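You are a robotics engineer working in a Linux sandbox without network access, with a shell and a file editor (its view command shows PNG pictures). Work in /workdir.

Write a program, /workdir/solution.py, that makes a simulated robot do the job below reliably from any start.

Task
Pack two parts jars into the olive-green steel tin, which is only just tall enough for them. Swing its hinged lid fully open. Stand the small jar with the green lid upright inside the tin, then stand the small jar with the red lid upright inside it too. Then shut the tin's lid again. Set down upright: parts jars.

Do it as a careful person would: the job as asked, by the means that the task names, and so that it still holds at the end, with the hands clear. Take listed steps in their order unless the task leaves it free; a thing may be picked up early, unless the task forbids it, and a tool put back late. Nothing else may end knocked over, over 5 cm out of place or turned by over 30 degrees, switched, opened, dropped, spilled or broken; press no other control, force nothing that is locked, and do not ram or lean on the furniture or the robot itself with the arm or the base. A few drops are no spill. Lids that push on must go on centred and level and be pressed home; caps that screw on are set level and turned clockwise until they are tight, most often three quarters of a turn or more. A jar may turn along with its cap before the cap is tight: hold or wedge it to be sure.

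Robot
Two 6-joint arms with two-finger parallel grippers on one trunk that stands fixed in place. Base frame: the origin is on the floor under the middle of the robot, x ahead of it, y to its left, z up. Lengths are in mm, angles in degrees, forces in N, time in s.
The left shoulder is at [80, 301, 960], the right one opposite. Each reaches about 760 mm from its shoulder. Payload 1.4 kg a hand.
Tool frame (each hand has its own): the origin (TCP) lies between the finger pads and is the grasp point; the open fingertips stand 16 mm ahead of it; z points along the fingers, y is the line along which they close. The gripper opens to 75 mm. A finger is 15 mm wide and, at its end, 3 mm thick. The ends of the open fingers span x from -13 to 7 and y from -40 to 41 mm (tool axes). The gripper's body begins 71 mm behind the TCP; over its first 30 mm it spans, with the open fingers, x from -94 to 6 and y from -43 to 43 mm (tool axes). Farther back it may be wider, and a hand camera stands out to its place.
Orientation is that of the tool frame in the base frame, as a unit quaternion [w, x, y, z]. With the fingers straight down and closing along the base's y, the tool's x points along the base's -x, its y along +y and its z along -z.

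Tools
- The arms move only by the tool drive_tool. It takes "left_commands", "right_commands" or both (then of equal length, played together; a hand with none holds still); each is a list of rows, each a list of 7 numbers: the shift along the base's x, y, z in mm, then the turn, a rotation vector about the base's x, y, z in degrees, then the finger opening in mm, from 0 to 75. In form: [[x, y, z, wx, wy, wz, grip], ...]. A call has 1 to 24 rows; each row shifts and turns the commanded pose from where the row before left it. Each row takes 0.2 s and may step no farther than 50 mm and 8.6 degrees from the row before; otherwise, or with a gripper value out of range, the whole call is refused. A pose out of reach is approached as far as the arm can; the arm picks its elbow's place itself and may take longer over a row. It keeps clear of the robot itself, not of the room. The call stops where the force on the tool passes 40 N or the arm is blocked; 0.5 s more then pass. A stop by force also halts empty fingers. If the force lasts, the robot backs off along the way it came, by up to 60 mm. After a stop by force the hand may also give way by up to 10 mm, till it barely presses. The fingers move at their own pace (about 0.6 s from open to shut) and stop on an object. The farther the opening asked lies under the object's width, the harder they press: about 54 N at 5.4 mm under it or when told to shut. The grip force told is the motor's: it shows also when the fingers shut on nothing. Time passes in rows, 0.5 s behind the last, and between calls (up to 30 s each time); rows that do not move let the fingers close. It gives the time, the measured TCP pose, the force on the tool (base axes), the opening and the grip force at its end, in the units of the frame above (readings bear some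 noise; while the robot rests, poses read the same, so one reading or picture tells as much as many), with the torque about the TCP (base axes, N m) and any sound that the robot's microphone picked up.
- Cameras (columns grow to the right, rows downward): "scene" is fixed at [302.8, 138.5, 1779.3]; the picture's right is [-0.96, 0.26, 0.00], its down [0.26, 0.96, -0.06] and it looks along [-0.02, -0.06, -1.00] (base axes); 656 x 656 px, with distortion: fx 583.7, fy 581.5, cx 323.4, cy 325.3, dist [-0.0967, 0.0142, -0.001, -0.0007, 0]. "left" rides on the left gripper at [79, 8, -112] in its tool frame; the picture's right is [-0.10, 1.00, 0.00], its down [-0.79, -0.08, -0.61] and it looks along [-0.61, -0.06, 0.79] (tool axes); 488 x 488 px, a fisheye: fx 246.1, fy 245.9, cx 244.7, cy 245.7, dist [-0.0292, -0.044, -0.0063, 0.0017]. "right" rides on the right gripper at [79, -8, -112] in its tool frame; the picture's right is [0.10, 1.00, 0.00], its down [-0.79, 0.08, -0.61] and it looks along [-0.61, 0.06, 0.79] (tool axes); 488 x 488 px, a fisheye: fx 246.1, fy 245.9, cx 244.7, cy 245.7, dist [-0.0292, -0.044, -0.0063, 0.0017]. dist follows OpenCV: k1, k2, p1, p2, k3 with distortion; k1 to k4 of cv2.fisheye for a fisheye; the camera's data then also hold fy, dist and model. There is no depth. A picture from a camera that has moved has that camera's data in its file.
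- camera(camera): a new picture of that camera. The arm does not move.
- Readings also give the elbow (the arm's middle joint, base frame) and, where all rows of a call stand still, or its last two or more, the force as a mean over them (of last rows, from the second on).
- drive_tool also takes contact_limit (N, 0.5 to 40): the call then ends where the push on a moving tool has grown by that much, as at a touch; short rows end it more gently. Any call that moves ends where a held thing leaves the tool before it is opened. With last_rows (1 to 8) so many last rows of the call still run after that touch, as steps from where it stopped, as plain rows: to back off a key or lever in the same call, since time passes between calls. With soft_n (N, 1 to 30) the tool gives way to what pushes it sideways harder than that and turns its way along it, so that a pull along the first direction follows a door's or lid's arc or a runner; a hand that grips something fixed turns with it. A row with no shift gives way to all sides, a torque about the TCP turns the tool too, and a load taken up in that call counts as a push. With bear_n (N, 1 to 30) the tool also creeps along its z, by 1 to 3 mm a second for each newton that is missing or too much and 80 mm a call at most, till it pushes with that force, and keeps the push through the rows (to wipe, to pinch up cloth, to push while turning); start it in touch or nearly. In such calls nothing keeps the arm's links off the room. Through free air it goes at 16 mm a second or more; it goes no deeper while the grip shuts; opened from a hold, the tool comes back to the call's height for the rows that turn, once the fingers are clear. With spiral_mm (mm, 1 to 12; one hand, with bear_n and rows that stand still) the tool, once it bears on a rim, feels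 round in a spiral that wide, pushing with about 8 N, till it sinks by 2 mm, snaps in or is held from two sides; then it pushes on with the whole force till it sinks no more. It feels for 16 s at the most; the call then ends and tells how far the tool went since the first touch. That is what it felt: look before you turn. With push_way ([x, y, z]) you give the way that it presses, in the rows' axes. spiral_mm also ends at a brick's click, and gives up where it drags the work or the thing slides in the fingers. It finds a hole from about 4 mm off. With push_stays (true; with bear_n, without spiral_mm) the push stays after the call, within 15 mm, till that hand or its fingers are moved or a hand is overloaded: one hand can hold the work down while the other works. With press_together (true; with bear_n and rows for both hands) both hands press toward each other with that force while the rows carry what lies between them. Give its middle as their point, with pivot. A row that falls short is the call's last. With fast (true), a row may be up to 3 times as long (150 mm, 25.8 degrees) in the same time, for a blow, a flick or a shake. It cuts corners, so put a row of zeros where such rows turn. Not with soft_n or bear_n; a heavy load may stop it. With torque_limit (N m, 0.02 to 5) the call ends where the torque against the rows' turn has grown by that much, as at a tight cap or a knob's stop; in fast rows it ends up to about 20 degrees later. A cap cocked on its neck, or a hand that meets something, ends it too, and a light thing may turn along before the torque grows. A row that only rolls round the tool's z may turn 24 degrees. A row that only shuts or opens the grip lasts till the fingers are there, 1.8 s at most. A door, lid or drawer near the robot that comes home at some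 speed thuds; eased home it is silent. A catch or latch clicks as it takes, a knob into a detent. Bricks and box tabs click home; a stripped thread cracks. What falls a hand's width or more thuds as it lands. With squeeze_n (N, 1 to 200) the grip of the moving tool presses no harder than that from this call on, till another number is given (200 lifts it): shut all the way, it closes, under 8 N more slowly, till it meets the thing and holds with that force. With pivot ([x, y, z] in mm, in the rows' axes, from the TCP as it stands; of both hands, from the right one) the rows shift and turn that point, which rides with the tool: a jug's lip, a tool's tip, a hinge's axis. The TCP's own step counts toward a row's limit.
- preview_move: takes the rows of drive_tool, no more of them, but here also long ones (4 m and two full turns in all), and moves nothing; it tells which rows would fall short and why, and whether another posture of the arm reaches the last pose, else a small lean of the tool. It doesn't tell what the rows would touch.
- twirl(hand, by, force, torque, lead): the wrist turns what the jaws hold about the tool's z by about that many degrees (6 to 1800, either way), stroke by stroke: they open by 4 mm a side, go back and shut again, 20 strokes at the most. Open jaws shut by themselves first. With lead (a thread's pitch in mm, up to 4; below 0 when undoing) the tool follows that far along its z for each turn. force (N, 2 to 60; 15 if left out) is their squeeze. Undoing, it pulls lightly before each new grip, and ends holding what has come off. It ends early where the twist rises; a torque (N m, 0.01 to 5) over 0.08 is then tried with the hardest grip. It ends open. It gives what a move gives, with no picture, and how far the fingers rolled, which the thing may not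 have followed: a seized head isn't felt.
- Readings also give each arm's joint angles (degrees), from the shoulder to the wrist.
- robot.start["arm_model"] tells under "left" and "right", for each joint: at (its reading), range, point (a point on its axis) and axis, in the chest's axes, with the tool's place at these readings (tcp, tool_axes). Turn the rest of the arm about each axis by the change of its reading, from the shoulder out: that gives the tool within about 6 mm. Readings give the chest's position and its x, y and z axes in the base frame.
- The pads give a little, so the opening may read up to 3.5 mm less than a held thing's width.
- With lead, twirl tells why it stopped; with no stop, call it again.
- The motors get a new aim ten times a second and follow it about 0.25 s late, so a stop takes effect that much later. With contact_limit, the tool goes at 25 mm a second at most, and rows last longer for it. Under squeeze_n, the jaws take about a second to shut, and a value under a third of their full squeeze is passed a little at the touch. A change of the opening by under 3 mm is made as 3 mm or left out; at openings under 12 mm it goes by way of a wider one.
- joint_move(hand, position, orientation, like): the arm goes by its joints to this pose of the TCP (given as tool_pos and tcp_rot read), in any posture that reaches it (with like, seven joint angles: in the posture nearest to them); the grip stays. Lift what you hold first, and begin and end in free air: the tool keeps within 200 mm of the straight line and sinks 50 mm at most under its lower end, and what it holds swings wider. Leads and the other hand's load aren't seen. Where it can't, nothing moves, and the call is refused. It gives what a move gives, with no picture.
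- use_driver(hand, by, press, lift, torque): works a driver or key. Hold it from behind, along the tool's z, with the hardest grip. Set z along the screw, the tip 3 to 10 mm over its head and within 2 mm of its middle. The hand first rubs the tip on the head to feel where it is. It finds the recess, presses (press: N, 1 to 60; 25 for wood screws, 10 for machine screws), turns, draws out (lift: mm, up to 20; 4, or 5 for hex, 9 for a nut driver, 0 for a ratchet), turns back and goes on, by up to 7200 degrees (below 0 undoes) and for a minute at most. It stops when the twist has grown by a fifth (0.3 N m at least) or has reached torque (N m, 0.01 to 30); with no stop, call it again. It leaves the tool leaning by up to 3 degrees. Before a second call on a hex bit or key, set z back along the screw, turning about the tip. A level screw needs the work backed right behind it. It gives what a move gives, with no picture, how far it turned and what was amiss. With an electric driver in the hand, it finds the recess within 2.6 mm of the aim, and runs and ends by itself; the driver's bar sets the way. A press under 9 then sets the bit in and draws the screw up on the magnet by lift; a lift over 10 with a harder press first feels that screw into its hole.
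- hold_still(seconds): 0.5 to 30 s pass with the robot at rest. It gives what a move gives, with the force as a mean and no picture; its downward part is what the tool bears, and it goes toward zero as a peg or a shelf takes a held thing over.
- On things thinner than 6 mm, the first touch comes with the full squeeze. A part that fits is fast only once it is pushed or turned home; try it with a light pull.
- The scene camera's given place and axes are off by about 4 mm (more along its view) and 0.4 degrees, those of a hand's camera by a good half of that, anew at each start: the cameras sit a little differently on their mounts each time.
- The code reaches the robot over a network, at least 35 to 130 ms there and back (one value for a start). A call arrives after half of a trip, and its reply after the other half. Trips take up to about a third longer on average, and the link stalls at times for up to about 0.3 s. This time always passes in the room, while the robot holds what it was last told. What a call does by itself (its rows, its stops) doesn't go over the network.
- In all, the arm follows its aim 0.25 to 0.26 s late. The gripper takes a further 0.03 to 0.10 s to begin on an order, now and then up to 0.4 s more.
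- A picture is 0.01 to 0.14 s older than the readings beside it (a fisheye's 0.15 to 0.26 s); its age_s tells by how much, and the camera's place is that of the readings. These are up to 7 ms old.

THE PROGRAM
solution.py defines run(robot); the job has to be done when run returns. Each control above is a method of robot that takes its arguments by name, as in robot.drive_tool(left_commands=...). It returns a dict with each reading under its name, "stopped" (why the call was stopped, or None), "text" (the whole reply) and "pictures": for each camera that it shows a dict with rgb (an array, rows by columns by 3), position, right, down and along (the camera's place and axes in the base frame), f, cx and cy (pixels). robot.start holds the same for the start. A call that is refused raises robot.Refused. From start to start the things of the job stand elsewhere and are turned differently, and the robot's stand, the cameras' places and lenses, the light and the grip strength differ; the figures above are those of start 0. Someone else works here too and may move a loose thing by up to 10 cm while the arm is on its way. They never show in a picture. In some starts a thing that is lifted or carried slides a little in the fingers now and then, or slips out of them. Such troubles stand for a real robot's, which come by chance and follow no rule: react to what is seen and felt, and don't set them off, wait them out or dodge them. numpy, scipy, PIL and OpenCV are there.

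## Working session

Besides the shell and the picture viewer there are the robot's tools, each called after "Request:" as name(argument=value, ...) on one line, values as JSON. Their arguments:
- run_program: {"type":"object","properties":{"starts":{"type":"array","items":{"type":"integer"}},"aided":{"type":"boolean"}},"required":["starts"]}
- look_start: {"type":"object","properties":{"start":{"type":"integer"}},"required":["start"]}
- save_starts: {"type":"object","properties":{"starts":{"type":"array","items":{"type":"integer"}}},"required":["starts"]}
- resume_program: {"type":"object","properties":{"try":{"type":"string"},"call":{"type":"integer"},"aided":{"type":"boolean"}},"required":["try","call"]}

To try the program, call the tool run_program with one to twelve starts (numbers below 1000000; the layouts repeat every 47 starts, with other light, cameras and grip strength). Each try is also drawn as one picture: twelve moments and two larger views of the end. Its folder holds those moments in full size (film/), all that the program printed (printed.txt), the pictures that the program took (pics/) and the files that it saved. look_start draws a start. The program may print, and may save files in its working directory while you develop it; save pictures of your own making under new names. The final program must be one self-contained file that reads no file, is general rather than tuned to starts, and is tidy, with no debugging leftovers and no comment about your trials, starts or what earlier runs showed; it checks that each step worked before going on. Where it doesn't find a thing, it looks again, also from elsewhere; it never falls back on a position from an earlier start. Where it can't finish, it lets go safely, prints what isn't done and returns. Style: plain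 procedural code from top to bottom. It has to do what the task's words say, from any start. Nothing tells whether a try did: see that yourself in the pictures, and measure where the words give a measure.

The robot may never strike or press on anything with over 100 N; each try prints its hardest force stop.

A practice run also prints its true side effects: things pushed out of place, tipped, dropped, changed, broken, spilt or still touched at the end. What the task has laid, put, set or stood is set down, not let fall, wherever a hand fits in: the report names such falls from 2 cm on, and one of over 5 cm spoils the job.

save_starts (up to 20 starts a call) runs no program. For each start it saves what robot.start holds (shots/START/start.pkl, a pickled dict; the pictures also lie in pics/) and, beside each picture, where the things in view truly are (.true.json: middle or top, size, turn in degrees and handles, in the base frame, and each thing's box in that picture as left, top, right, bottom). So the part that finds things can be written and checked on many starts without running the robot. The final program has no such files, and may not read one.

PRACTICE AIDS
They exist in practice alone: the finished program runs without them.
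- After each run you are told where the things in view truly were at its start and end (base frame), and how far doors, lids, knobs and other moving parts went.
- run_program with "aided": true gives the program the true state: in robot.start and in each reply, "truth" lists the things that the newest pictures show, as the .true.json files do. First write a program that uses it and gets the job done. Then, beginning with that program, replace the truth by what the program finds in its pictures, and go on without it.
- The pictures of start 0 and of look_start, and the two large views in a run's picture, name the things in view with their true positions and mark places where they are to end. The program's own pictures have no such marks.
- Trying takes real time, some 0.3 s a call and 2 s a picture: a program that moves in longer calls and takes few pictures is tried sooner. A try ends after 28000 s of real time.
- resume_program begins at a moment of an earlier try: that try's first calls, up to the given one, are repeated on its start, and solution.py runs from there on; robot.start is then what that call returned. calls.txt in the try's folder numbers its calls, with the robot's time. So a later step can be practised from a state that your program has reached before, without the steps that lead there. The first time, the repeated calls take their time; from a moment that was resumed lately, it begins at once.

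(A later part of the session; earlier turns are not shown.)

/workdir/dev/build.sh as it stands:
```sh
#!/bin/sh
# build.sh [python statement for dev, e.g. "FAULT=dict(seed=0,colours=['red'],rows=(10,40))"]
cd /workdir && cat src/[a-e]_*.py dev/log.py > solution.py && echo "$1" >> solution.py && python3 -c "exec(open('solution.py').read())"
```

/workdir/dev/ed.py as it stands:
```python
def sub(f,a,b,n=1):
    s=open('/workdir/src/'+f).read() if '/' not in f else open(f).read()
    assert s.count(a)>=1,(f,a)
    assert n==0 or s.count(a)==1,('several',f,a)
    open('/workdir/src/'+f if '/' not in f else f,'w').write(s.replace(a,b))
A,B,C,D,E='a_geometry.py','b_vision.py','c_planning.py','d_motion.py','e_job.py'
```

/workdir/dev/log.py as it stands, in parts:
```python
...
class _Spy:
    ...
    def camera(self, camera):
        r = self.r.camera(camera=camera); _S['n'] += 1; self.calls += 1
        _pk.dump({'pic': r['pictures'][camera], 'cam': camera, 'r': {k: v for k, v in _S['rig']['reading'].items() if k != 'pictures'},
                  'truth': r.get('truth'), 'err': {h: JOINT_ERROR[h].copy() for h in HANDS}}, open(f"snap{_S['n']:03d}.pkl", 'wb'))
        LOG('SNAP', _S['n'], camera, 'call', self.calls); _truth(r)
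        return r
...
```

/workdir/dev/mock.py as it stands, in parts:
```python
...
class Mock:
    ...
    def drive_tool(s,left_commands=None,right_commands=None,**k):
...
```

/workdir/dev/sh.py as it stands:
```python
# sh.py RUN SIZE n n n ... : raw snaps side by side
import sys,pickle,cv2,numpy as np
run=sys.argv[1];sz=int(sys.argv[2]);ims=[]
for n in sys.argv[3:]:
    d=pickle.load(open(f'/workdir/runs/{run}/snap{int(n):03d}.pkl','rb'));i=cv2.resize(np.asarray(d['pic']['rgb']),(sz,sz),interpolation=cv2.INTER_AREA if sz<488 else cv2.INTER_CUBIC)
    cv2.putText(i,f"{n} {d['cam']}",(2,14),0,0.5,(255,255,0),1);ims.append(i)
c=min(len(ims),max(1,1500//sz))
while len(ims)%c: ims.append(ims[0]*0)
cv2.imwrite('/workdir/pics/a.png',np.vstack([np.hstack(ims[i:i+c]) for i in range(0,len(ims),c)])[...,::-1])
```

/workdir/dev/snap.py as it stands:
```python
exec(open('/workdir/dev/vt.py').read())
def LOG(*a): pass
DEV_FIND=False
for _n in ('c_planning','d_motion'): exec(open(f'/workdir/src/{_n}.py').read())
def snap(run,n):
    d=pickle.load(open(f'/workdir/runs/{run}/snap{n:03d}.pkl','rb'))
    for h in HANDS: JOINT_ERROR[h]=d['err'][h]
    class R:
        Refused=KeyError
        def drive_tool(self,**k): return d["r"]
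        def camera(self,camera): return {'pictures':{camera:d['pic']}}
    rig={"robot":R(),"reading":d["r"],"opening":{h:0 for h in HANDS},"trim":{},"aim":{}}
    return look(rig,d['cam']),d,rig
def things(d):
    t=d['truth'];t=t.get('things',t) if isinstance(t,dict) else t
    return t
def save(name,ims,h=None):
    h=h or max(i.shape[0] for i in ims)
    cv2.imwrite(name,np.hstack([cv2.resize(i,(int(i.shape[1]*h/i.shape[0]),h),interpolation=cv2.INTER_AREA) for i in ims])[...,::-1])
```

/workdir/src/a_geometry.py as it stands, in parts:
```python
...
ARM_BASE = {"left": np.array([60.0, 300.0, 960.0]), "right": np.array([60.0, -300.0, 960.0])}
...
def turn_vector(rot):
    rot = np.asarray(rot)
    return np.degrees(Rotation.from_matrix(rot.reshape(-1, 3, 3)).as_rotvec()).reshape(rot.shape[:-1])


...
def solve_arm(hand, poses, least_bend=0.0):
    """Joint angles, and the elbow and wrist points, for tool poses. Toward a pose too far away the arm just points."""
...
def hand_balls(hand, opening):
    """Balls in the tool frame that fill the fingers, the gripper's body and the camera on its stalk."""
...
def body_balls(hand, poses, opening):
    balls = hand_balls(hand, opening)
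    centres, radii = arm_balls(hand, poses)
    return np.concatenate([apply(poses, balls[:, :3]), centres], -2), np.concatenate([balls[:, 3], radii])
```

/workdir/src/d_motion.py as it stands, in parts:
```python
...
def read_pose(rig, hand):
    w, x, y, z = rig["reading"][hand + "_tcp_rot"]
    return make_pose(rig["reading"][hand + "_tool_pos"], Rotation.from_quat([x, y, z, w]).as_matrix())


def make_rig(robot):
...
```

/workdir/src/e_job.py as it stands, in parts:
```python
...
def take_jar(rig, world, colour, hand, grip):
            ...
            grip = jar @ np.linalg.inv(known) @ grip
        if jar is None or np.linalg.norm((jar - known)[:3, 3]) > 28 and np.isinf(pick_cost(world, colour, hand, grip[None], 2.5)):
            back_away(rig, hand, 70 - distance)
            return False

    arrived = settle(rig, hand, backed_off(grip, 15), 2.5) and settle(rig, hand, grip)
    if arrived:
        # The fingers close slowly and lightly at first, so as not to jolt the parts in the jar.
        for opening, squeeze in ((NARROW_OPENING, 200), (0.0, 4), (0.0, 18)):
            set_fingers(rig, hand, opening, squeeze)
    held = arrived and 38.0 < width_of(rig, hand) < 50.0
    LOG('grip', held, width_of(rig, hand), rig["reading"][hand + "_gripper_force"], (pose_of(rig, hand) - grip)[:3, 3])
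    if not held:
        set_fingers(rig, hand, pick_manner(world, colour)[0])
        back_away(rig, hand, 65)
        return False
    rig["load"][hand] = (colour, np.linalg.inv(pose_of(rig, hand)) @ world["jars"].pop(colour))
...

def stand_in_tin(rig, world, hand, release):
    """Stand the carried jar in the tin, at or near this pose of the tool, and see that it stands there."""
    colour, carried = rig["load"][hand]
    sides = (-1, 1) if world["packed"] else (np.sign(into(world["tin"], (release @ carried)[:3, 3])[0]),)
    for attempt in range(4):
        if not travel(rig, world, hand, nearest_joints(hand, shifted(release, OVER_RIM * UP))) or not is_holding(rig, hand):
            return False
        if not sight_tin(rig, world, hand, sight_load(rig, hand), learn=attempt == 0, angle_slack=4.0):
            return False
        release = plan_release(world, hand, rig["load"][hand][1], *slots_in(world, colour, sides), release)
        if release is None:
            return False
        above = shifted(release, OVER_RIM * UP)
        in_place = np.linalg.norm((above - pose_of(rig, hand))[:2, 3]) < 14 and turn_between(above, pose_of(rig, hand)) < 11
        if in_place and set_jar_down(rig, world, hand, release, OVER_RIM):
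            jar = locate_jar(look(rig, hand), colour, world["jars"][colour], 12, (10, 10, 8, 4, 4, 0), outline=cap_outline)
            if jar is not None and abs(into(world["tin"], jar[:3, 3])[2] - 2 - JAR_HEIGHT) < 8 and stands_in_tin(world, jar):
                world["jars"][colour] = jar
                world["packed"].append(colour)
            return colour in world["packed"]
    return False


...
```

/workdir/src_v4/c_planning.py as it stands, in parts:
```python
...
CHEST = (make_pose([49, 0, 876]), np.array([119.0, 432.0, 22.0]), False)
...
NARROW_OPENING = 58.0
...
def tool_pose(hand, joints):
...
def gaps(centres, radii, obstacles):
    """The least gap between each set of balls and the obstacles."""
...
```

View /workdir/runs/028_start732656/film.png

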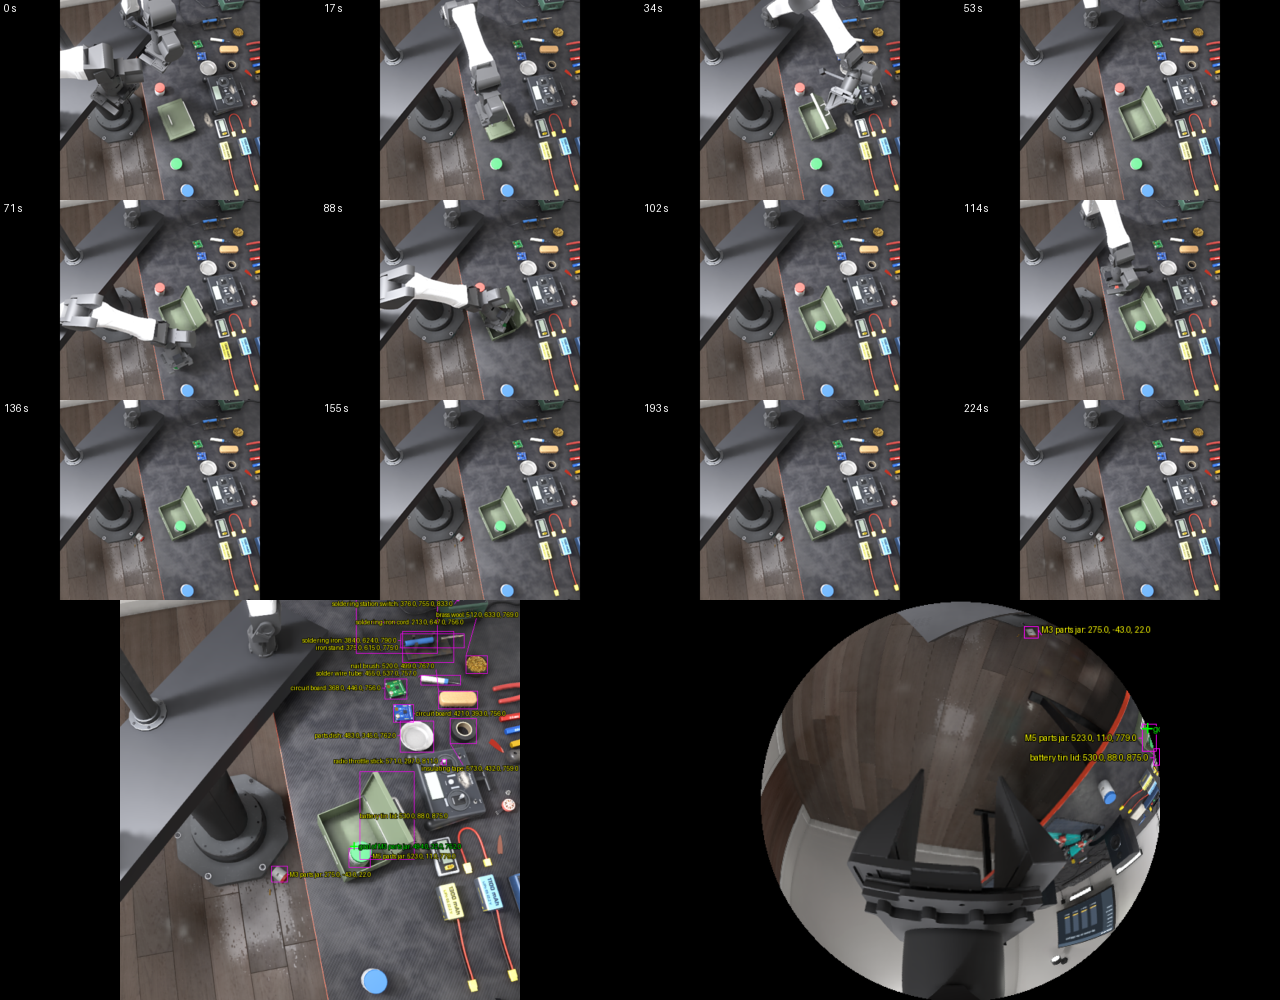

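```bash
cd /workdir; sed -n 64,73p runs/028_start732656/calls.txt | tr '\n' ';'; echo; grep -h "grip True" runs/02[1-8]*/log.txt | awk '{printf "%s/%s ",$4,$5}' | fold -w 200; echo; python3 dev/sh.py 028_start732656 488 13 9; cat dev/scan.py | head -30
```

```text
64 115.2 s camera;65 117.0 s drive_tool;66 118.6 s drive_tool;67 120.0 s drive_tool;68 122.0 s drive_tool;69 123.2 s drive_tool;70 125.0 s drive_tool;71 128.8 s drive_tool;72 129.6 s joint_move;73 130.6 s drive_tool;
44.50/18.00 43.90/19.20 45.20/15.00 44.00/14.10 44.90/15.50 45.20/14.70 44.50/15.10 43.90/14.90 43.20/15.80 45.20/15.50 44.10/17.80 43.90/18.30 45.10/14.70 43.80/15.40 45.10/15.40 44.50/14.90 45.40/15
.00 43.70/15.90 45.30/15.20 45.40/14.60 45.10/14.00 44.60/16.20 45.40/15.50 44.00/15.90 46.00/15.50 44.50/14.70 45.20/15.30 43.70/15.90 45.10/14.60 43.70/15.50 45.40/13.60 45.10/15.00 45.40/14.80 43.8
0/16.10 46.20/16.40 44.10/14.20 45.10/15.80 44.50/18.40 44.70/18.30 45.10/14.10 44.60/14.30 43.90/15.70 42.60/15.40 44.00/14.70 43.50/15.50 45.40/15.10 43.50/16.50 44.40/14.70 45.80/15.40 43.40/14.70 
45.30/15.00 44.10/18.40 43.80/19.20 44.70/13.90 43.80/14.80 43.70/18.40 44.10/18.10 45.30/14.90 45.80/14.80 44.80/16.20 45.40/15.30 44.80/14.70 45.00/14.90 44.20/15.20 44.50/14.80 44.30/14.40 43.40/15
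.20 44.20/16.20 45.20/14.20 44.10/14.40 43.50/14.90 
# scan logs for big first-look offsets, in-hand slides and survey jumps
import sys,re,numpy as np
for d in sys.argv[1:]:
    try: L=open(d+'/log.txt').read().split('\n')
    except: continue
    out=[];held=False;last={}
    for l in L:
        w=l.split()
        if len(w)<2: continue
        if w[1]=='grip' and w[2]=='True': held=True
        if w[1]=='lowered': held=False
        if w[1]=='locate_jar':
            v=[np.array(x.split(),float) for x in re.findall(r'\[([^\]]*)\]',l)]
            if held and (np.linalg.norm(v[0])>4.5 or np.linalg.norm(v[1])>4): out.append(f'inhand@{w[0]} {v[0]} {v[1]}')
            if not held and np.linalg.norm(v[0])>20: out.append(f'jaroff@{w[0]} {v[0]} m{w[3]}')
        if w[1]=='survey':
            for c,v in re.findall(r'(green|red|blue):\[([^\]]*)\]',l):
                p=np.array(v.split(),float)
                if c=='blue' and c in last and np.linalg.norm(p-last[c])>15: out.append(f'blue@{w[0]} {last[c]}->{p}')
                last[c]=p
    if out: print(d,*out,sep='\n   ')
```

View /workdir/pics/a.png

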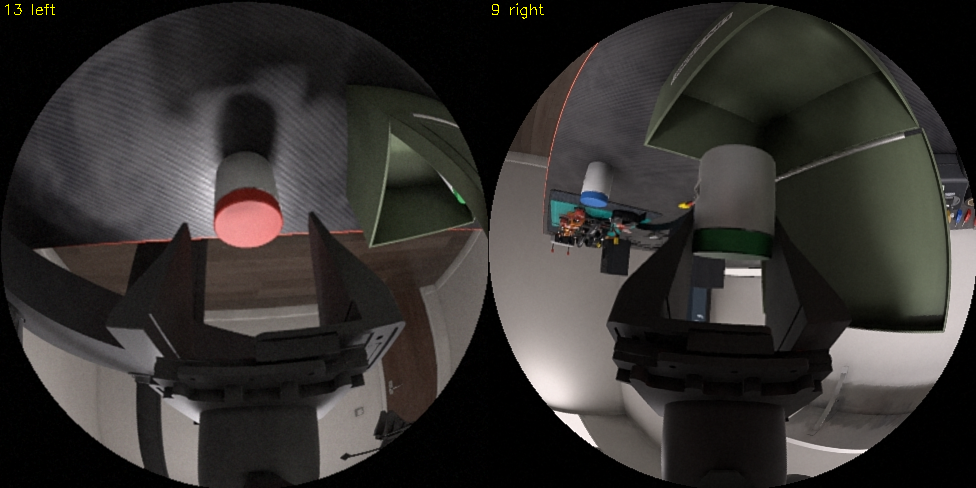

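```bash
cd /workdir; cat > solution.py <<'EOF'
import numpy as np
def run(robot):
    def show(r):
        c=robot.camera(camera='left'); t=c.get('truth'); t=t.get('things',t) if isinstance(t,dict) else t
        j=[x for x in t if x['name']=='red jar lid']
        print(r['t'],r['left_tool_pos'],r['left_width'],r['left_gripper_force'],r.get('stopped'),j and (np.round(np.array(j[0]['centre'])-r['left_tool_pos'],1),j[0].get('tilt')))
    show(robot.start)
    show(robot.drive_tool(left_commands=[[0,0,0,0,0,0,0]]*3,squeeze_n=45))
    for v in ([0,0,8],[0,0,8],[0,-5,8],[0,-5,5],[5,-5,0],[10,0,0]):
        r=robot.drive_tool(left_commands=[[*v,0,0,0,0]]*4); show(r)
        if r['stopped']: break
EOF
```

```text
(no output)
```

Request:
resume_program(try="028_start732656", call=70, aided=true)

```text
start 732656: the program ran to its end; ended at 135 s after 15 calls; force stops 0; side effects: screw jar2 is still touched; screw jar2/cap is still touched; picture: runs/029_start732656/film.png
truly, at the start (base frame, mm): battery tin lid middle [487.0, 22.0, 814.0], turned to -0.0 degrees (shut 0.0, open 100.0); M5 parts jar middle [592.0, -129.0, 777.0], turned -45.0 degrees; M3 parts jar middle [351.0, 111.0, 777.0], turned -45.0 degrees; red jar lid middle [351.0, 111.0, 802.0], turned -45.0 degrees; steel battery tin middle [491.0, 27.0, 781.0], turned -35.0 degrees; radio throttle stick middle [571.0, 297.0, 811.0], turned to -25.0 degrees (shut -25.0, open 25.0); parts dish middle [483.0, 345.0, 762.0], turned -45.0 degrees; circuit board middle [421.0, 393.0, 756.0], turned -53.0 degrees; radio yaw gimbal middle [580.0, 306.0, 788.0], turned to 0.0 degrees (shut -25.0, open 25.0); green jar lid middle [592.0, -129.0, 802.0], turned -45.0 degrees; radio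 power button middle [609.0, 270.0, 792.0], slid to -0.0 (shut 0.0, open 2.0); radio pitch stick middle [645.0, 241.0, 814.0], turned to -0.0 degrees (shut -25.0, open 25.0); radio controller middle [614.0, 275.0, 774.0], turned -45.0 degrees; radio arm switch middle [594.0, 337.0, 803.0], turned to -20.0 degrees (shut -20.0, open 20.0); circuit board middle [368.0, 446.0, 756.0], turned -39.0 degrees; radio roll gimbal middle [645.0, 241.0, 788.0], turned to 0.0 degrees (shut -25.0, open 25.0)
truly, at the end (base frame, mm): battery tin lid middle [530.0, 88.0, 875.0], turned to 97.9 degrees (shut 0.0, open 100.0); M5 parts jar middle [523.0, 11.0, 779.0], turned -15.0 degrees; steel battery tin top [494.0, 32.0, 752.0], turned -33.0 degrees; M3 parts jar middle [410.0, 46.0, 920.0], turned -45.0 degrees; red jar lid middle [409.0, 47.0, 945.0], turned -45.0 degrees; green jar lid middle [523.0, 11.0, 804.0], turned -15.0 degrees; steel battery tin middle [494.0, 32.0, 781.0], turned -33.0 degrees; radio throttle stick middle [571.0, 297.0, 811.0], turned to -25.0 degrees (shut -25.0, open 25.0); radio pitch stick middle [645.0, 241.0, 814.0], turned to -0.0 degrees (shut -25.0, open 25.0); radio power button middle [609.0, 270.0, 792.0], slid to -0.0 (shut 0.0, open 2.0); battery checker middle [682.0, 117.0, 766.0], turned 45.0 degrees; radio controller middle [614.0, 275.0, 774.0], turned -45.0 degrees; radio roll gimbal middle [645.0, 241.0, 788.0], turned to 0.0 degrees (shut -25.0, open 25.0); radio yaw gimbal middle [580.0, 306.0, 788.0], turned to 0.0 degrees (shut -25.0, open 25.0); parts dish middle [483.0, 345.0, 762.0], turned -45.0 degrees; radio beeper switch middle [676.0, 255.0, 803.0], turned to -20.0 degrees (shut -20.0, open 20.0)
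truly, parts that move: battery tin lid turns from 0 (shut) to 100 (open) degrees: -0 at the start, -0 to 97.9 on the way, 97.9 at the end; radio throttle stick turns from -25 (shut) to 25 (open) degrees: -25 at the start, -25 to -25 on the way, -25 at the end; radio yaw gimbal turns from -25 (shut) to 25 (open) degrees: 0 at the start, 0 to 0 on the way, 0 at the end; radio power button slides from 0 (shut) to 2 (open) mm: -0 at the start, -0 to -0 on the way, -0 at the end; radio pitch stick turns from -25 (shut) to 25 (open) degrees: -0 at the start, -0 to -0 on the way, -0 at the end; radio arm switch turns from -20 (shut) to 20 (open) degrees: -20 at the start, -20 to -20 on the way, -20 at the end; radio roll gimbal turns from -25 (shut) to 25 (open) degrees: 0 at the start, 0 to 0 on the way, 0 at the end; soldering station switch turns from -20 (shut) to 20 (open) degrees: -20 at the start, -20 to -20 on the way, -20 at the end
125.0 [347.3, 122.0, 819.7] 45.2 14.7 None (array([  4.7, -11. ,   6.3]), 0)
126.2 [347.8, 121.4, 821.0] 45.0 42.8 None (array([  4.2, -11.4,   6. ]), 0)
127.7 [347.4, 122.0, 851.8] 45.0 42.4 None (array([  3.6, -11. ,   6.2]), 0)
129.2 [348.4, 121.6, 883.6] 45.0 42.1 None (array([  3.6, -11.6,   6.4]), 0)
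130.9 [350.1, 101.6, 918.9] 46.0 0.6 None (array([  3.9, -10.6,   2.1]), 2)
132.4 [349.8, 81.1, 941.8] 44.7 41.4 None (array([  3.2, -11.1,   2.2]), 3)
133.8 [370.6, 61.7, 942.5] 44.7 41.9 None (array([  3.4, -11.7,   1.5]), 3)
135.3 [407.3, 59.5, 943.7] 44.7 41.3 None (array([  1.7, -12.5,   1.3]), 2)
```

```bash
cd /workdir
cat > /tmp/e.py <<'EOF'
exec(open('/workdir/dev/ed.py').read())
sub(E,'''((NARROW_OPENING, 200), (0.0, 4), (0.0, 18)):''','''((NARROW_OPENING, 200), (0.0, 4), (0.0, 18), (0.0, 200)):''')
EOF
python3 /tmp/e.py && dev/build.sh; for r in 222829 408216 177934; do echo == $r; awk '/transfer red/{f=1} f' runs/028_start$r/log.txt | grep -e locate_tin -e release -e calibrate -e grip -e lowered | head -14 | cut -c1-120; done; echo; awk '/transfer red/{f=1} f' runs/028_start68314/log.txt | grep -v -e SNAP -e joint_move | sed -n '13,40p' | cut -c1-230
```

```text
== 222829
 194.9 grip True 45.80 15.40 [-0.8 0.2 -2. ]
 201.2 locate_tin 0.95 0.81 [ 7.8 -11.7 5. ] [-0.2 -3.2 -2.4] 97.59
 201.2 calibrate left [ 0.5 0.1 0.4 1.4 -0. -2.3]
 201.2 release 1.71
 204.9 locate_tin 0.94 0.86 [ 0.2 -0.8 0.4] [-0.1 -0.3 -0.2] 97.39
 204.9 release inf
 211.7 release inf
 213.0 release 0.00
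 225.1 lowered True 45.80 [ 1.2 0.1 -1.2] (-2.40 1.20 2.00)
 253.4 grip True 43.40 14.70 [ 2.5 0.2 -0. ]
 259.6 locate_tin 0.90 0.86 [-0.5 -4.8 0.4] [-0.1 -0.8 -0.1] 97.46
 259.6 calibrate left [ 0.6 0.1 0.5 1.6 -0.1 -2.3]
 259.6 release inf
 265.6 release inf
== 408216
 163.0 grip True 45.80 14.80 [-1.2 -0.5 -0.6]
 172.6 locate_tin 0.99 0.55 [ 1.6 -27.4 6.5] [-3.3 -1.7 -0.1] 99.77
 178.1 release 0.22
 184.7 locate_tin 0.96 0.83 [ 4.1 -29.3 5.2] [-4.4 -2.4 -0.2] 100.58
 184.7 calibrate left [0.6 0. 0.6 2.7 1.6 0.5]
 184.7 release 0.20
 188.4 locate_tin 0.94 0.81 [-0.1 -1. -0. ] [-0.3 0. -0.2] 100.82
 188.4 release 0.07
 195.5 lowered True 45.80 [-1.7 -0.8 -1.5] (-2.00 2.20 1.80)
 212.6 locate_tin 0.94 0.95 [ 5.8 -0.3 -3.2] [-0.8 0.4 -0.2] 98.67
 212.6 calibrate right [ 0.5 -0.4 0.4 -0.4 -0.3 -0.5]
 216.7 locate_tin 0.92 0.91 [ 0.7 -0. 1.8] [ 0.3 -0.3 -0. ] 98.89
 239.4 locate_tin 0.91 0.86 [-0.5 0.5 2.1] [1.6 0.5 0.1] 0.43
== 177934
 132.4 grip True 43.50 16.50 [ 0.4 -1.6 -0. ]
 141.4 locate_tin 0.83 0.27 [-7.3 0.2 -0.1] [-0.4 -0.8 -1. ] 100.52
 146.9 release 0.91
 153.5 locate_tin 0.81 0.44 [-10.1 4.7 2.3] [-0.8 -0.6 -1.9] 102.19
 153.5 calibrate right [-0.8 0.6 0.2 1.7 0.6 1.6]
 153.5 release 0.86
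 167.8 lowered True 43.50 [ 0.2 0.5 -0.4] (-6.20 -4.50 2.30)
 191.2 locate_tin 0.96 0.93 [-20.4 0.2 -1.5] [ 2.2 -0.2 -0.9] 99.83
 191.2 calibrate right [-1.3 0.7 -0.1 2.2 1.4 0.7]
 195.0 locate_tin 0.94 0.91 [ 2.6 -2.1 1.2] [-0.1 -0. -0.2] 99.20
 219.7 locate_tin 0.93 0.88 [ 6.4 2.2 -0.5] [-0.2 -0.8 0.4] 0.53

 179.5 travel right 1.00 22.76 22.76 79.75 [[ 304. -150. 947.] [ 307. -343. 1036.] [ 286. -412. 1010.] [ 260. -440. 1017.]]
 187.6 survey () ([ 270.1 -139.2] 140.99 100.02) {green:[ 303.7 -154.2 808. ] red:[ 249.9 -113.5 808. ] blue:[ 280.2 -450. 808. ]} (green red)
 187.6 travel right 1.00 79.64 21.79 21.79 [[ 259. -424. 1021.] [ 229. -307. 1003.] [ 182. -231. 955.] [ 177. -224. 949.]]
 191.8 STOPPED None out of reach, approached as far as the arm can: row 14 (row 14: the arm would meet the robot's body; short by 8.0 mm and 1.0 degrees) right joints all
 192.6 travel right 1.00 41.70 41.70 79.75 [[ 191. -244. 969.] [ 234. -319. 1007.] [ 260. -427. 1018.] [ 260. -440. 1017.]]
 196.5 survey () ([ 270.6 -138.8] 140.97 99.40) {green:[ 303.7 -154.2 808. ] red:[ 250.2 -113.5 808. ] blue:[ 280.2 -450. 808. ]} (green red)
 196.5 travel right 1.00 79.76 11.95 11.95 [[ 254. -432. 1010.] [ 232. -368. 1012.] [ 194. -258. 976.] [ 186. -258. 932.]]
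 199.8 STOPPED None out of reach, approached as far as the arm can: row 10 (row 10: the arm would meet the robot's body; short by 9.0 mm and 2.0 degrees) right joints all
 200.6 travel right 1.00 66.35 66.35 79.75 [[ 207. -301. 984.] [ 227. -365. 988.] [ 257. -433. 1013.] [ 260. -440. 1017.]]
 203.4 survey () ([ 270.6 -138.8] 140.91 99.33) {green:[ 303.7 -154.2 808. ] red:[ 249.4 -113. 808. ] blue:[ 280.3 -450. 808. ]} (green red)
 203.4 travel right 1.00 79.81 30.68 30.68 [[ 258. -427. 1016.] [ 228. -329. 1001.] [ 198. -248. 957.] [ 193. -238. 951.]]
 211.2 STOPPED None out of reach, approached as far as the arm can: row 6 (row 6: the arm would meet the robot's body; short by 4.0 mm and 3.0 degrees) right joints allow
 212.0 travel right 1.00 37.87 37.87 79.75 [[ 201. -257. 963.] [ 228. -333. 1004.] [ 258. -427. 1018.] [ 260. -440. 1017.]]
 219.4 survey () ([ 270.7 -138.9] 141.02 99.37) {green:[ 303.7 -154.2 808. ] red:[ 251.7 -113.2 808. ] blue:[ 280.2 -450. 808. ]} (green red)
 219.4 travel right 1.00 79.77 14.96 14.96 [[ 260. -389. 1028.] [ 235. -295. 1053.] [ 168. -213. 985.] [ 161. -214. 936.]]
 227.2 STOPPED None out of reach, approached as far as the arm can: row 5 (row 5: the arm would meet the robot's body; short by 8.0 mm and 0.0 degrees) right joints allow
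 227.2 travel right 1.00 31.83 31.83 79.75 [[ 163. -221. 955.] [ 212. -268. 992.] [ 263. -416. 1016.] [ 260. -440. 1017.]]
 234.5 survey () ([ 270.6 -138.7] 141.03 99.42) {green:[ 303.7 -154.3 808. ] red:[ 250.2 -113.5 808. ] blue:[ 280.3 -450. 808. ]} (green red)
 234.5 travel right 1.00 79.75 28.18 28.18 [[ 264. -423. 1015.] [ 243. -316. 995.] [ 195. -235. 959.] [ 189. -228. 954.]]
 239.2 locate_tin 0.85 0.90 [ 3.5 2.7 -0. ] [0.6 1. 0.2] 98.08
 239.2 calibrate right [ 0.5 -0.3 -0. -2.2 0. 0.5]
 248.4 locate_tin 0.87 0.84 [ 3. -1.6 1.7] [-0.2 -0.6 -0.2] 98.23
 263.4 NOTE settle missed 5.34
 264.1 pinch False 23.60 [3. 2.7 3.5]
 267.5 travel right 1.00 25.61 25.61 79.75 [[ 209. -231. 959.] [ 251. -317. 993.] [ 262. -427. 1015.] [ 260. -440. 1017.]]
 270.6 survey () ([ 270.4 -138.4] 140.75 97.25) {green:[ 303.7 -154.1 808. ] red:[ 249.7 -113.8 808. ] blue:[ 280.2 -450. 808. ]} (green red)
 270.6 travel left 1.00 79.73 3.62 3.62 [[ 284. 396. 1070.] [ 406. 235. 1097.] [ 151. -140. 1094.] [ 162. -196. 935.]]
 279.4 STOPPED None out of reach, approached as far as the arm can: row 10 (row 10: the arm would meet the other arm; short by 25.0 mm and 1.0 degrees) right_tool_pos: [2
```

Request:
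run_program(starts=[732656,32])

```text
start 732656: the program ran to its end; ended at 220 s after 123 calls; force stops 0; side effects: none; picture: runs/030_start732656/film.png
truly, at the start (base frame, mm): battery tin lid middle [487.0, 22.0, 814.0], turned to -0.0 degrees (shut 0.0, open 100.0); M5 parts jar middle [592.0, -129.0, 777.0], turned -45.0 degrees; M3 parts jar middle [351.0, 111.0, 777.0], turned -45.0 degrees; red jar lid middle [351.0, 111.0, 802.0], turned -45.0 degrees; steel battery tin middle [491.0, 27.0, 781.0], turned -35.0 degrees; radio throttle stick middle [571.0, 297.0, 811.0], turned to -25.0 degrees (shut -25.0, open 25.0); parts dish middle [483.0, 345.0, 762.0], turned -45.0 degrees; circuit board middle [421.0, 393.0, 756.0], turned -53.0 degrees; radio yaw gimbal middle [580.0, 306.0, 788.0], turned to 0.0 degrees (shut -25.0, open 25.0); green jar lid middle [592.0, -129.0, 802.0], turned -45.0 degrees; radio power button middle [609.0, 270.0, 792.0], slid to -0.0 (shut 0.0, open 2.0); radio pitch stick middle [645.0, 241.0, 814.0], turned to -0.0 degrees (shut -25.0, open 25.0); radio controller middle [614.0, 275.0, 774.0], turned -45.0 degrees; radio arm switch middle [594.0, 337.0, 803.0], turned to -20.0 degrees (shut -20.0, open 20.0); circuit board middle [368.0, 446.0, 756.0], turned -39.0 degrees; radio roll gimbal middle [645.0, 241.0, 788.0], turned to 0.0 degrees (shut -25.0, open 25.0)
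truly, at the end (base frame, mm): battery tin lid middle [495.0, 30.0, 814.0], turned to -0.0 degrees (shut 0.0, open 100.0); steel battery tin top [498.0, 35.0, 752.0], turned -33.0 degrees; circuit board middle [368.0, 446.0, 756.0], turned -39.0 degrees; soldering iron middle [384.0, 624.0, 790.0], turned 45.0 degrees; circuit board middle [421.0, 393.0, 756.0], turned -53.0 degrees; solder wire tube middle [455.0, 537.0, 757.0], turned 25.0 degrees; iron stand middle [375.0, 615.0, 775.0], turned -45.0 degrees; soldering iron cord middle [213.0, 647.0, 756.0]; parts dish middle [483.0, 345.0, 762.0], turned -45.0 degrees; nail brush middle [520.0, 499.0, 767.0], turned 35.0 degrees; soldering station switch middle [376.0, 755.0, 833.0], turned to -20.0 degrees (shut -20.0, open 20.0); radio throttle stick middle [571.0, 297.0, 811.0], turned to -25.0 degrees (shut -25.0, open 25.0); brass wool middle [512.0, 633.0, 769.0], slid to -0.0 (shut 0.0, open 7.0); insulating tape middle [573.0, 432.0, 759.0], turned -45.0 degrees; radio arm switch middle [594.0, 337.0, 803.0], turned to -20.0 degrees (shut -20.0, open 20.0); brass wool tip cleaner middle [512.0, 633.0, 761.0], turned -45.0 degrees
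truly, parts that move: battery tin lid turns from 0 (shut) to 100 (open) degrees: -0 at the start, -0 to 97.8 on the way, -0 at the end; radio throttle stick turns from -25 (shut) to 25 (open) degrees: -25 at the start, -25 to -25 on the way, -25 at the end; radio yaw gimbal turns from -25 (shut) to 25 (open) degrees: 0 at the start, 0 to 0 on the way, 0 at the end; radio power button slides from 0 (shut) to 2 (open) mm: -0 at the start, -0 to -0 on the way, -0 at the end; radio pitch stick turns from -25 (shut) to 25 (open) degrees: -0 at the start, -0 to -0 on the way, -0 at the end; radio arm switch turns from -20 (shut) to 20 (open) degrees: -20 at the start, -20 to -20 on the way, -20 at the end; radio roll gimbal turns from -25 (shut) to 25 (open) degrees: 0 at the start, 0 to 0 on the way, 0 at the end; soldering station switch turns from -20 (shut) to 20 (open) degrees: -20 at the start, -20 to -20 on the way, -20 at the end
Done: both jars stand in the tin and its lid is shut.

start 32: the program ran to its end; ended at 296 s after 151 calls; force stops 0; side effects: none; picture: runs/030_start32/film.png
truly, at the start (base frame, mm): battery tin lid middle [388.0, 53.0, 814.0], turned to -0.0 degrees (shut 0.0, open 100.0); M5 parts jar middle [526.0, -87.0, 777.0], turned -45.0 degrees; M3 parts jar middle [286.0, 153.0, 777.0], turned -45.0 degrees; red jar lid middle [286.0, 153.0, 802.0], turned -45.0 degrees; steel battery tin middle [384.0, 57.0, 781.0], turned 44.0 degrees; circuit board middle [385.0, 357.0, 756.0], turned -53.0 degrees; green jar lid middle [526.0, -87.0, 802.0], turned -45.0 degrees; parts dish middle [447.0, 309.0, 762.0], turned -45.0 degrees; radio throttle stick middle [536.0, 262.0, 811.0], turned to -25.0 degrees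 (shut -25.0, open 25.0); circuit board middle [332.0, 410.0, 756.0], turned -39.0 degrees; radio yaw gimbal middle [544.0, 270.0, 788.0], turned to 0.0 degrees (shut -25.0, open 25.0); radio arm switch middle [559.0, 302.0, 803.0], turned to -20.0 degrees (shut -20.0, open 20.0); radio power button middle [574.0, 235.0, 792.0], slid to -0.0 (shut 0.0, open 2.0); radio controller middle [579.0, 240.0, 774.0], turned -45.0 degrees; radio pitch stick middle [609.0, 205.0, 814.0], turned to -0.0 degrees (shut -25.0, open 25.0); radio roll gimbal middle [609.0, 205.0, 788.0], turned to 0.0 degrees (shut -25.0, open 25.0)
truly, at the end (base frame, mm): battery tin lid middle [387.0, 54.0, 814.0], turned to -0.0 degrees (shut 0.0, open 100.0); circuit board middle [332.0, 410.0, 756.0], turned -39.0 degrees; soldering iron middle [348.0, 589.0, 790.0], turned 45.0 degrees; circuit board middle [385.0, 357.0, 756.0], turned -53.0 degrees; solder wire tube middle [419.0, 501.0, 757.0], turned 25.0 degrees; iron stand middle [339.0, 580.0, 775.0], turned -45.0 degrees; nail brush middle [484.0, 463.0, 767.0], turned 35.0 degrees; soldering iron cord middle [178.0, 612.0, 756.0]; parts dish middle [447.0, 309.0, 762.0], turned -45.0 degrees; brass wool middle [477.0, 598.0, 769.0], slid to -0.0 (shut 0.0, open 7.0); brass wool tip cleaner middle [477.0, 598.0, 761.0], turned -45.0 degrees; insulating tape middle [537.0, 396.0, 759.0], turned -45.0 degrees; soldering temperature dial middle [307.0, 762.0, 828.0], turned to -125.0 degrees (shut -125.0, open 125.0); radio throttle stick middle [536.0, 262.0, 811.0], turned to -25.0 degrees (shut -25.0, open 25.0); radio arm switch middle [559.0, 302.0, 803.0], turned to -20.0 degrees (shut -20.0, open 20.0); radio yaw gimbal middle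 [544.0, 270.0, 788.0], turned to 0.0 degrees (shut -25.0, open 25.0)
truly, parts that move: battery tin lid turns from 0 (shut) to 100 (open) degrees: -0 at the start, -0 to 100 on the way, -0 at the end; radio throttle stick turns from -25 (shut) to 25 (open) degrees: -25 at the start, -25 to -25 on the way, -25 at the end; radio yaw gimbal turns from -25 (shut) to 25 (open) degrees: 0 at the start, 0 to 0 on the way, 0 at the end; radio arm switch turns from -20 (shut) to 20 (open) degrees: -20 at the start, -20 to -20 on the way, -20 at the end; radio power button slides from 0 (shut) to 2 (open) mm: -0 at the start, -0 to -0 on the way, -0 at the end; radio pitch stick turns from -25 (shut) to 25 (open) degrees: -0 at the start, -0 to -0 on the way, -0 at the end; radio roll gimbal turns from -25 (shut) to 25 (open) degrees: 0 at the start, 0 to 0 on the way, 0 at the end; soldering station switch turns from -20 (shut) to 20 (open) degrees: -20 at the start, -20 to -20 on the way, -20 at the end
Done: both jars stand in the tin and its lid is shut.
```

```bash
cd /workdir; python3 dev/brief.py runs/030_* | sed 's/stand_in_tin//g; s/NOTE transfer //g; s/HEARD heard: //g'; awk '/transfer red/{f=1} f' runs/030_start732656/log.txt | grep -v -e SNAP | head -14 | cut -c1-180; awk '/transfer red/{f=1} f' runs/028_start68314/log.txt | grep -v -e SNAP -e joint_move | sed -n '41,56p' | cut -c1-200
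```

```text
030_start32 . S pin@28 led@47 . . S [green right 0.29  15.00] gri43.6@102 . . S low43.2@154 . . S [red left 2.15  50.00] gri43.6@215 jar?0.77@227.8 low43.6@235 . S pin@269 led@285 [thud] . S END 295.5 cpu 17.08
030_start732656 . S pin@27 led@43 . S [green right 0.65  45.00] gri43.7@75 tin?0.94/0.27@82.1 . S low42.9@111 . S [red left 0.18  25.00] gri43.7@146 low43.7@165 . S pin@197 led@209 . S END 219.4 cpu 10.02
 123.9 NOTE transfer red left 0.18 stand_in_tin 25.00
 123.9 travel left 1.00 79.68 37.34 37.92 [[ 270. 433. 1013.] [ 352. 326. 941.] [ 362. 164. 864.] [ 357. 145. 856.]]
 132.1 locate_jar red 1.00 1.00 [ 7.3 -1.3 -0.2] [-0.9 1.5 -0. ]
 136.1 locate_jar red 1.00 1.00 [0.5 0.5 0.7] [-1.1 1.6 -0. ]
 146.8 grip True 43.70 52.50 [ 0.2 -0.5 -0.2]
 148.6 travel left 1.00 22.30 18.16 18.16 [[363. 93. 932.] [401. 12. 963.] [479. 12. 943.] [512. 16. 879.]]
 154.3 locate_jar red 1.00 1.00 [1. 2.7 0. ] [-1.7 0. -0. ]
 154.3 locate_tin 0.93 0.70 [9.9 1.6 1.7] [-0.2 0.8 0.4] 98.39
 154.3 calibrate left [-0.7 -0.1 0. -1.2 1.8 3.1]
 154.3 release 0.62
 165.5 lowered True 43.70 [-0.7 -0.5 -0.8] (-5.10 2.00 2.70)
 171.3 locate_jar red 1.00 1.00 [-1.8 -1.5 -0.4] [ 0.2 1.3 -0. ]
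 171.3 travel left 1.00 25.04 25.04 79.75 [[ 472. 28. 1006.] [ 374. 337. 1051.] [ 334. 383. 1043.] [ 260. 440. 1017.]]
 178.0 survey () ([491.8 37.3] -30.44 96.46) {green:[463.9 48.9 808. ] red:[511.9 14.9 808. ] blue:[ 677.8 -185.8 808. ]} (green red)
 280.2 travel left 1.00 62.63 62.63 79.75 [[ 200. -142. 1043.] [ 406. 179. 1040.] [ 282. 428. 1021.] [ 260. 440. 1017.]]
 288.2 survey () ([ 270.6 -138.6] 140.85 97.58) {green:[ 303.7 -154.2 808. ] red:[ 249.5 -113.9 808. ] blue:[ 280.3 -450. 808. ]} (green red)
 288.2 travel right 1.00 79.77 11.52 11.52 [[ 254. -432. 1012.] [ 228. -365. 1018.] [ 191. -253. 978.] [ 183. -252. 934.]]
 291.6 STOPPED None out of reach, approached as far as the arm can: row 10 (row 10: the arm would meet the robot's body; short by 17.0 mm and 4.0 degrees) right joints al
 292.4 travel right 1.00 73.57 73.57 79.75 [[ 206. -301. 992.] [ 226. -365. 996.] [ 257. -433. 1014.] [ 260. -440. 1017.]]
 295.2 survey () ([ 270.7 -138.8] 140.99 97.61) {green:[ 303.7 -154.1 808. ] red:[ 249.9 -113.4 808. ] blue:[ 280.2 -450.1 808. ]} (green red)
 295.2 travel right 1.00 79.81 29.95 29.95 [[ 260. -426. 1015.] [ 237. -325. 1000.] [ 204. -241. 961.] [ 198. -232. 955.]]
 304.6 locate_tin 0.99 0.91 [ 7.6 -0.6 -0.7] [-0.1 0.5 0.3] 95.79
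 304.6 calibrate right [ 0.6 -0.4 -0. -2.2 -0. 0.5]
 307.6 locate_tin 0.97 0.85 [ 0.3 -0.4 0.4] [-0.1 0.4 -0.2] 96.69
 313.8 pinch True 5.80 [-0.9 -0.5 -2.5]
 330.3 led True 5.80 [-0.9 -0. -0.7]
 334.7 locate_tin 0.87 0.85 [2.4 2.6 3.5] [ 1.3 -1.8 0.7] -0.93
 334.7 travel right 1.00 35.34 35.34 79.75 [[ 316. -135. 899.] [ 334. -309. 959.] [ 270. -430. 1012.] [ 260. -440. 1017.]]
 342.7 survey () ([ 271.9 -138. ] 141.45 0.34) {green:[ 305. -153. 808.] red:[ 250.8 -112.7 808. ] blue:[ 280.2 -450. 808. ]} (green red)
 342.7 END cpu 18.59
```

View /workdir/runs/028_start68314/film.png

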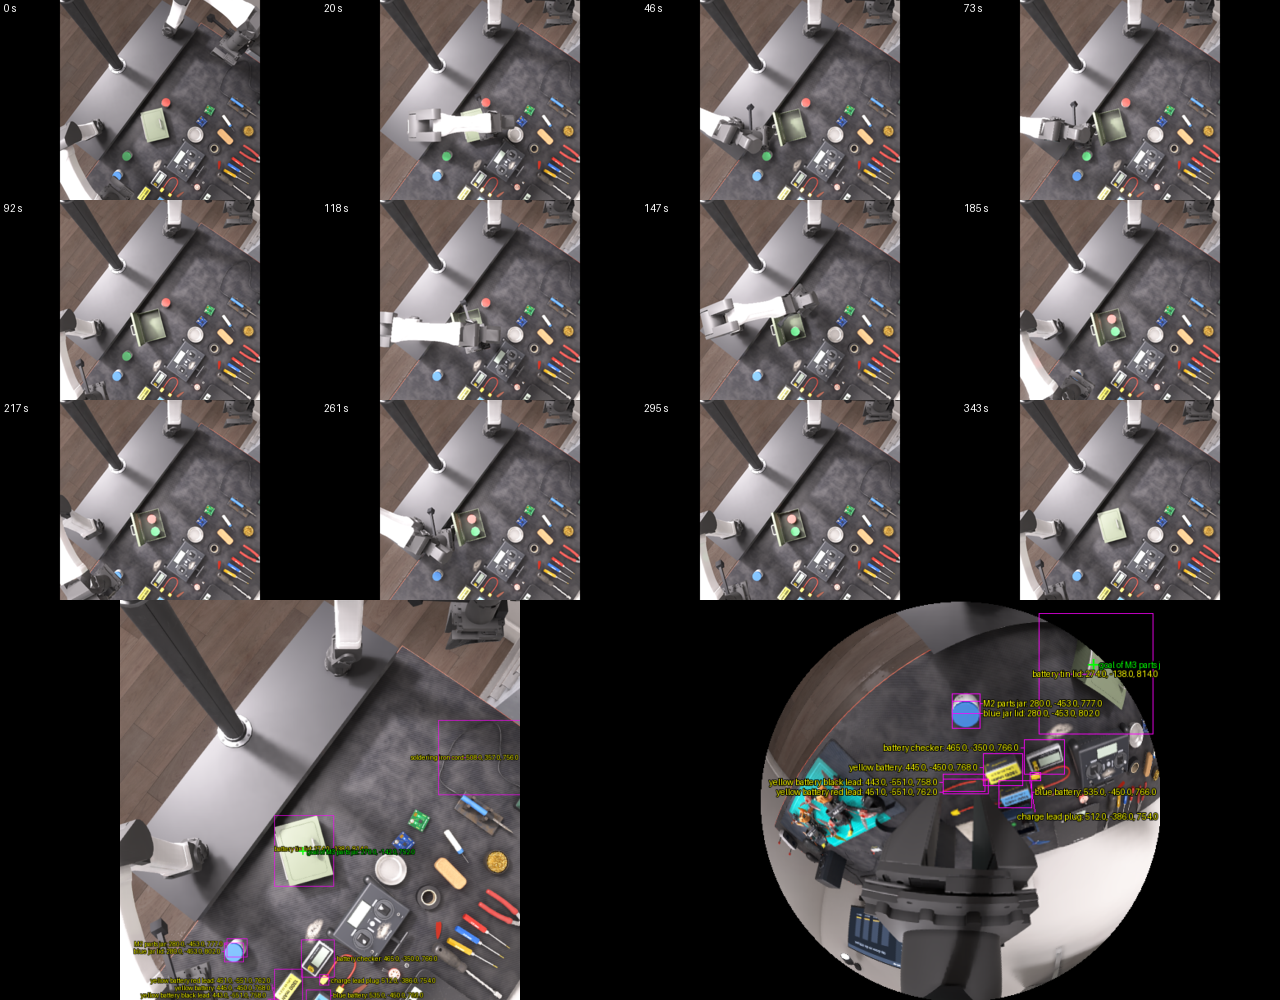

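```bash
cd /workdir; cat src/[a-d]_*.py > solution.py; cat >> solution.py <<'EOF'
def LOG(*a): pass
def run(robot):
    import pickle
    rig=make_rig(robot); rnd=np.random.default_rng(1); out=[]
    hand='right'
    while len(out)<900:
        j=np.array([rnd.uniform(-20,75),rnd.uniform(-70,30),rnd.uniform(80,170),0,rnd.uniform(-55,55),rnd.uniform(-112,112)])
        j[3]=rnd.uniform(120,215)-j[1]-j[2]
        if abs(j[3])>84: continue
        P=tool_pose(hand,j); g=gaps(*body_balls(hand,P,40.),[CHEST])
        if not(820<P[2,3]<1020) or g<0 or np.hypot(*(P[:2,3]-ARM_BASE[hand][:2]))>240 or np.abs(solve_arm(hand,P)[0]-j).max()>1: continue
        j1=np.array([j[0],0,95,j[1:4].sum()-95,j[4],j[5]]); j1[3]=min(j1[3],84)
        j0=solve_arm(hand,read_pose(rig,hand))[0]
        aims=np.concatenate([[read_pose(rig,hand)],tool_pose(hand,np.vstack([np.linspace(j0,j1,5)[1:],np.linspace(j1,j,5)[1:]]))])
        rows=np.hstack([np.diff(aims[:,:3,3],axis=0),turn_vector(aims[1:,:3,:3]@aims[:-1,:3,:3].transpose(0,2,1))])
        try: t=robot.preview_move(right_commands=[[*map(float,r),40.] for r in rows])['text']
        except robot.Refused as e: t='REFUSED '+str(e)
        out.append((j,t))
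        if len(out)%50==0: pickle.dump(out,open('prev.pkl','wb'))
EOF
```

```text
(no output)
```

Request:
resume_program(try="028_start68314", call=3)

```text
start 68314: the program ran to its end; ended at 78 s after 900 calls; force stops 0; side effects: none; picture: runs/031_start68314/film.png
truly, at the start (base frame, mm): battery tin lid middle [285.0, -128.0, 814.0], turned to -0.0 degrees (shut 0.0, open 100.0); M5 parts jar middle [260.0, -343.0, 777.0], turned -90.0 degrees; M3 parts jar middle [260.0, -3.0, 777.0], turned -90.0 degrees; blue jar lid middle [280.0, -453.0, 802.0], turned -90.0 degrees; green jar lid middle [260.0, -343.0, 802.0], turned -90.0 degrees; M2 parts jar middle [280.0, -453.0, 777.0], turned -90.0 degrees; yellow battery middle [445.0, -450.0, 768.0], turned -90.0 degrees; battery checker middle [465.0, -350.0, 766.0], turned 0.0 degrees; yellow battery black lead middle [443.0, -551.0, 758.0]; yellow battery red lead middle [451.0, -551.0, 762.0]; soldering iron cord middle [508.0, 357.0, 756.0]; charge lead plug middle [512.0, -386.0, 754.0], turned -180.0 degrees; blue battery middle [535.0, -450.0, 766.0], turned -90.0 degrees; circuit board middle [475.0, 105.0, 756.0], turned -84.0 degrees; yellow battery plug middle [449.0, -626.0, 754.0], turned -180.0 degrees; radio pitch stick middle [526.0, -236.0, 814.0], turned to -0.0 degrees (shut -25.0, open 25.0)
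truly, at the end (base frame, mm): battery tin lid middle [285.0, -128.0, 814.0], turned to -0.0 degrees (shut 0.0, open 100.0); M5 parts jar middle [260.0, -343.0, 777.0], turned -90.0 degrees; steel battery tin top [281.0, -132.0, 752.0], turned 140.0 degrees; M3 parts jar middle [260.0, -3.0, 777.0], turned -90.0 degrees; blue jar lid middle [280.0, -453.0, 802.0], turned -90.0 degrees; green jar lid middle [260.0, -343.0, 802.0], turned -90.0 degrees; M2 parts jar middle [280.0, -453.0, 777.0], turned -90.0 degrees; yellow battery middle [445.0, -450.0, 768.0], turned -90.0 degrees; yellow battery black lead middle [443.0, -551.0, 758.0]; yellow battery red lead middle [451.0, -551.0, 762.0]; battery checker middle [465.0, -350.0, 766.0], turned 0.0 degrees; soldering iron cord middle [508.0, 357.0, 756.0]; charge lead plug middle [512.0, -386.0, 754.0], turned -180.0 degrees; yellow battery plug middle [449.0, -626.0, 754.0], turned -180.0 degrees; blue battery middle [535.0, -450.0, 766.0], turned -90.0 degrees; blue battery black lead middle [533.0, -551.0, 758.0]
truly, parts that move: battery tin lid turns from 0 (shut) to 100 (open) degrees: -0 at the start, -0 to -0 on the way, -0 at the end; radio pitch stick turns from -25 (shut) to 25 (open) degrees: -0 at the start, -0 to -0 on the way, -0 at the end
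```

```bash
cd /workdir; dev/build.sh; cat > dev/t39.py <<'EOF'
exec(open('/workdir/dev/snap.py').read())
import re,collections
D=pickle.load(open('/workdir/runs/031_start68314/prev.pkl','rb'))
print(collections.Counter(tuple(sorted(set(re.findall(r"would meet [a-z' ]+|joint[a-z ]* limit|REFUSED",t)))) for j,t in D))
print([t[:330] for j,t in D if 'body' in t][0])
J=np.array([j for j,t in D]); hit=np.array(['would meet' in t for j,t in D])
P=tool_pose('right',J); c,r=body_balls('right',P,40.); n=len(hand_balls('right',40.))
g=gaps(c,r,[CHEST])
for lo,hi in((0,5),(5,10),(10,15),(15,20),(20,30),(30,40),(40,60),(60,200)):
    m=(g>=lo)&(g<hi);print('chest gap',lo,hi,m.sum(),hit[m].sum())
np.savez('/tmp/sc.npz',J=J,hit=hit)
# nearest approach to own base axis, by height
rad=np.hypot(c[:,:n+1,0]-60,c[:,:n+1,1]+300)-r[:n+1]
d=np.where(c[:,:n+1,2]<1010,rad,999).min(1)
for lo,hi in((-50,20),(20,30),(30,40),(40,50),(50,60),(60,70),(70,80),(80,100),(100,999)):
    m=(d>=lo)&(d<hi);print('base axis',lo,hi,m.sum(),hit[m].sum())
EOF
python3 dev/t39.py
```

```text
Counter({(): 698, ("would meet the robot's body",): 202})
right hand would fall short: row 8 (row 8: the arm would meet the robot's body; short by 55.0 mm and 0.0 degrees; no clear posture reaches the last pose from here; it does with the tool turned by [15.0, 17.0, 19.0] degrees about the base axes)
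chest gap 0 5 51 20
chest gap 5 10 51 24
chest gap 10 15 55 24
chest gap 15 20 46 12
chest gap 20 30 103 33
chest gap 30 40 131 44
chest gap 40 60 258 41
chest gap 60 200 205 4
base axis -50 20 32 32
base axis 20 30 17 17
base axis 30 40 32 30
base axis 40 50 39 35
base axis 50 60 42 28
base axis 60 70 54 25
base axis 70 80 59 9
base axis 80 100 111 14
base axis 100 999 514 12
```

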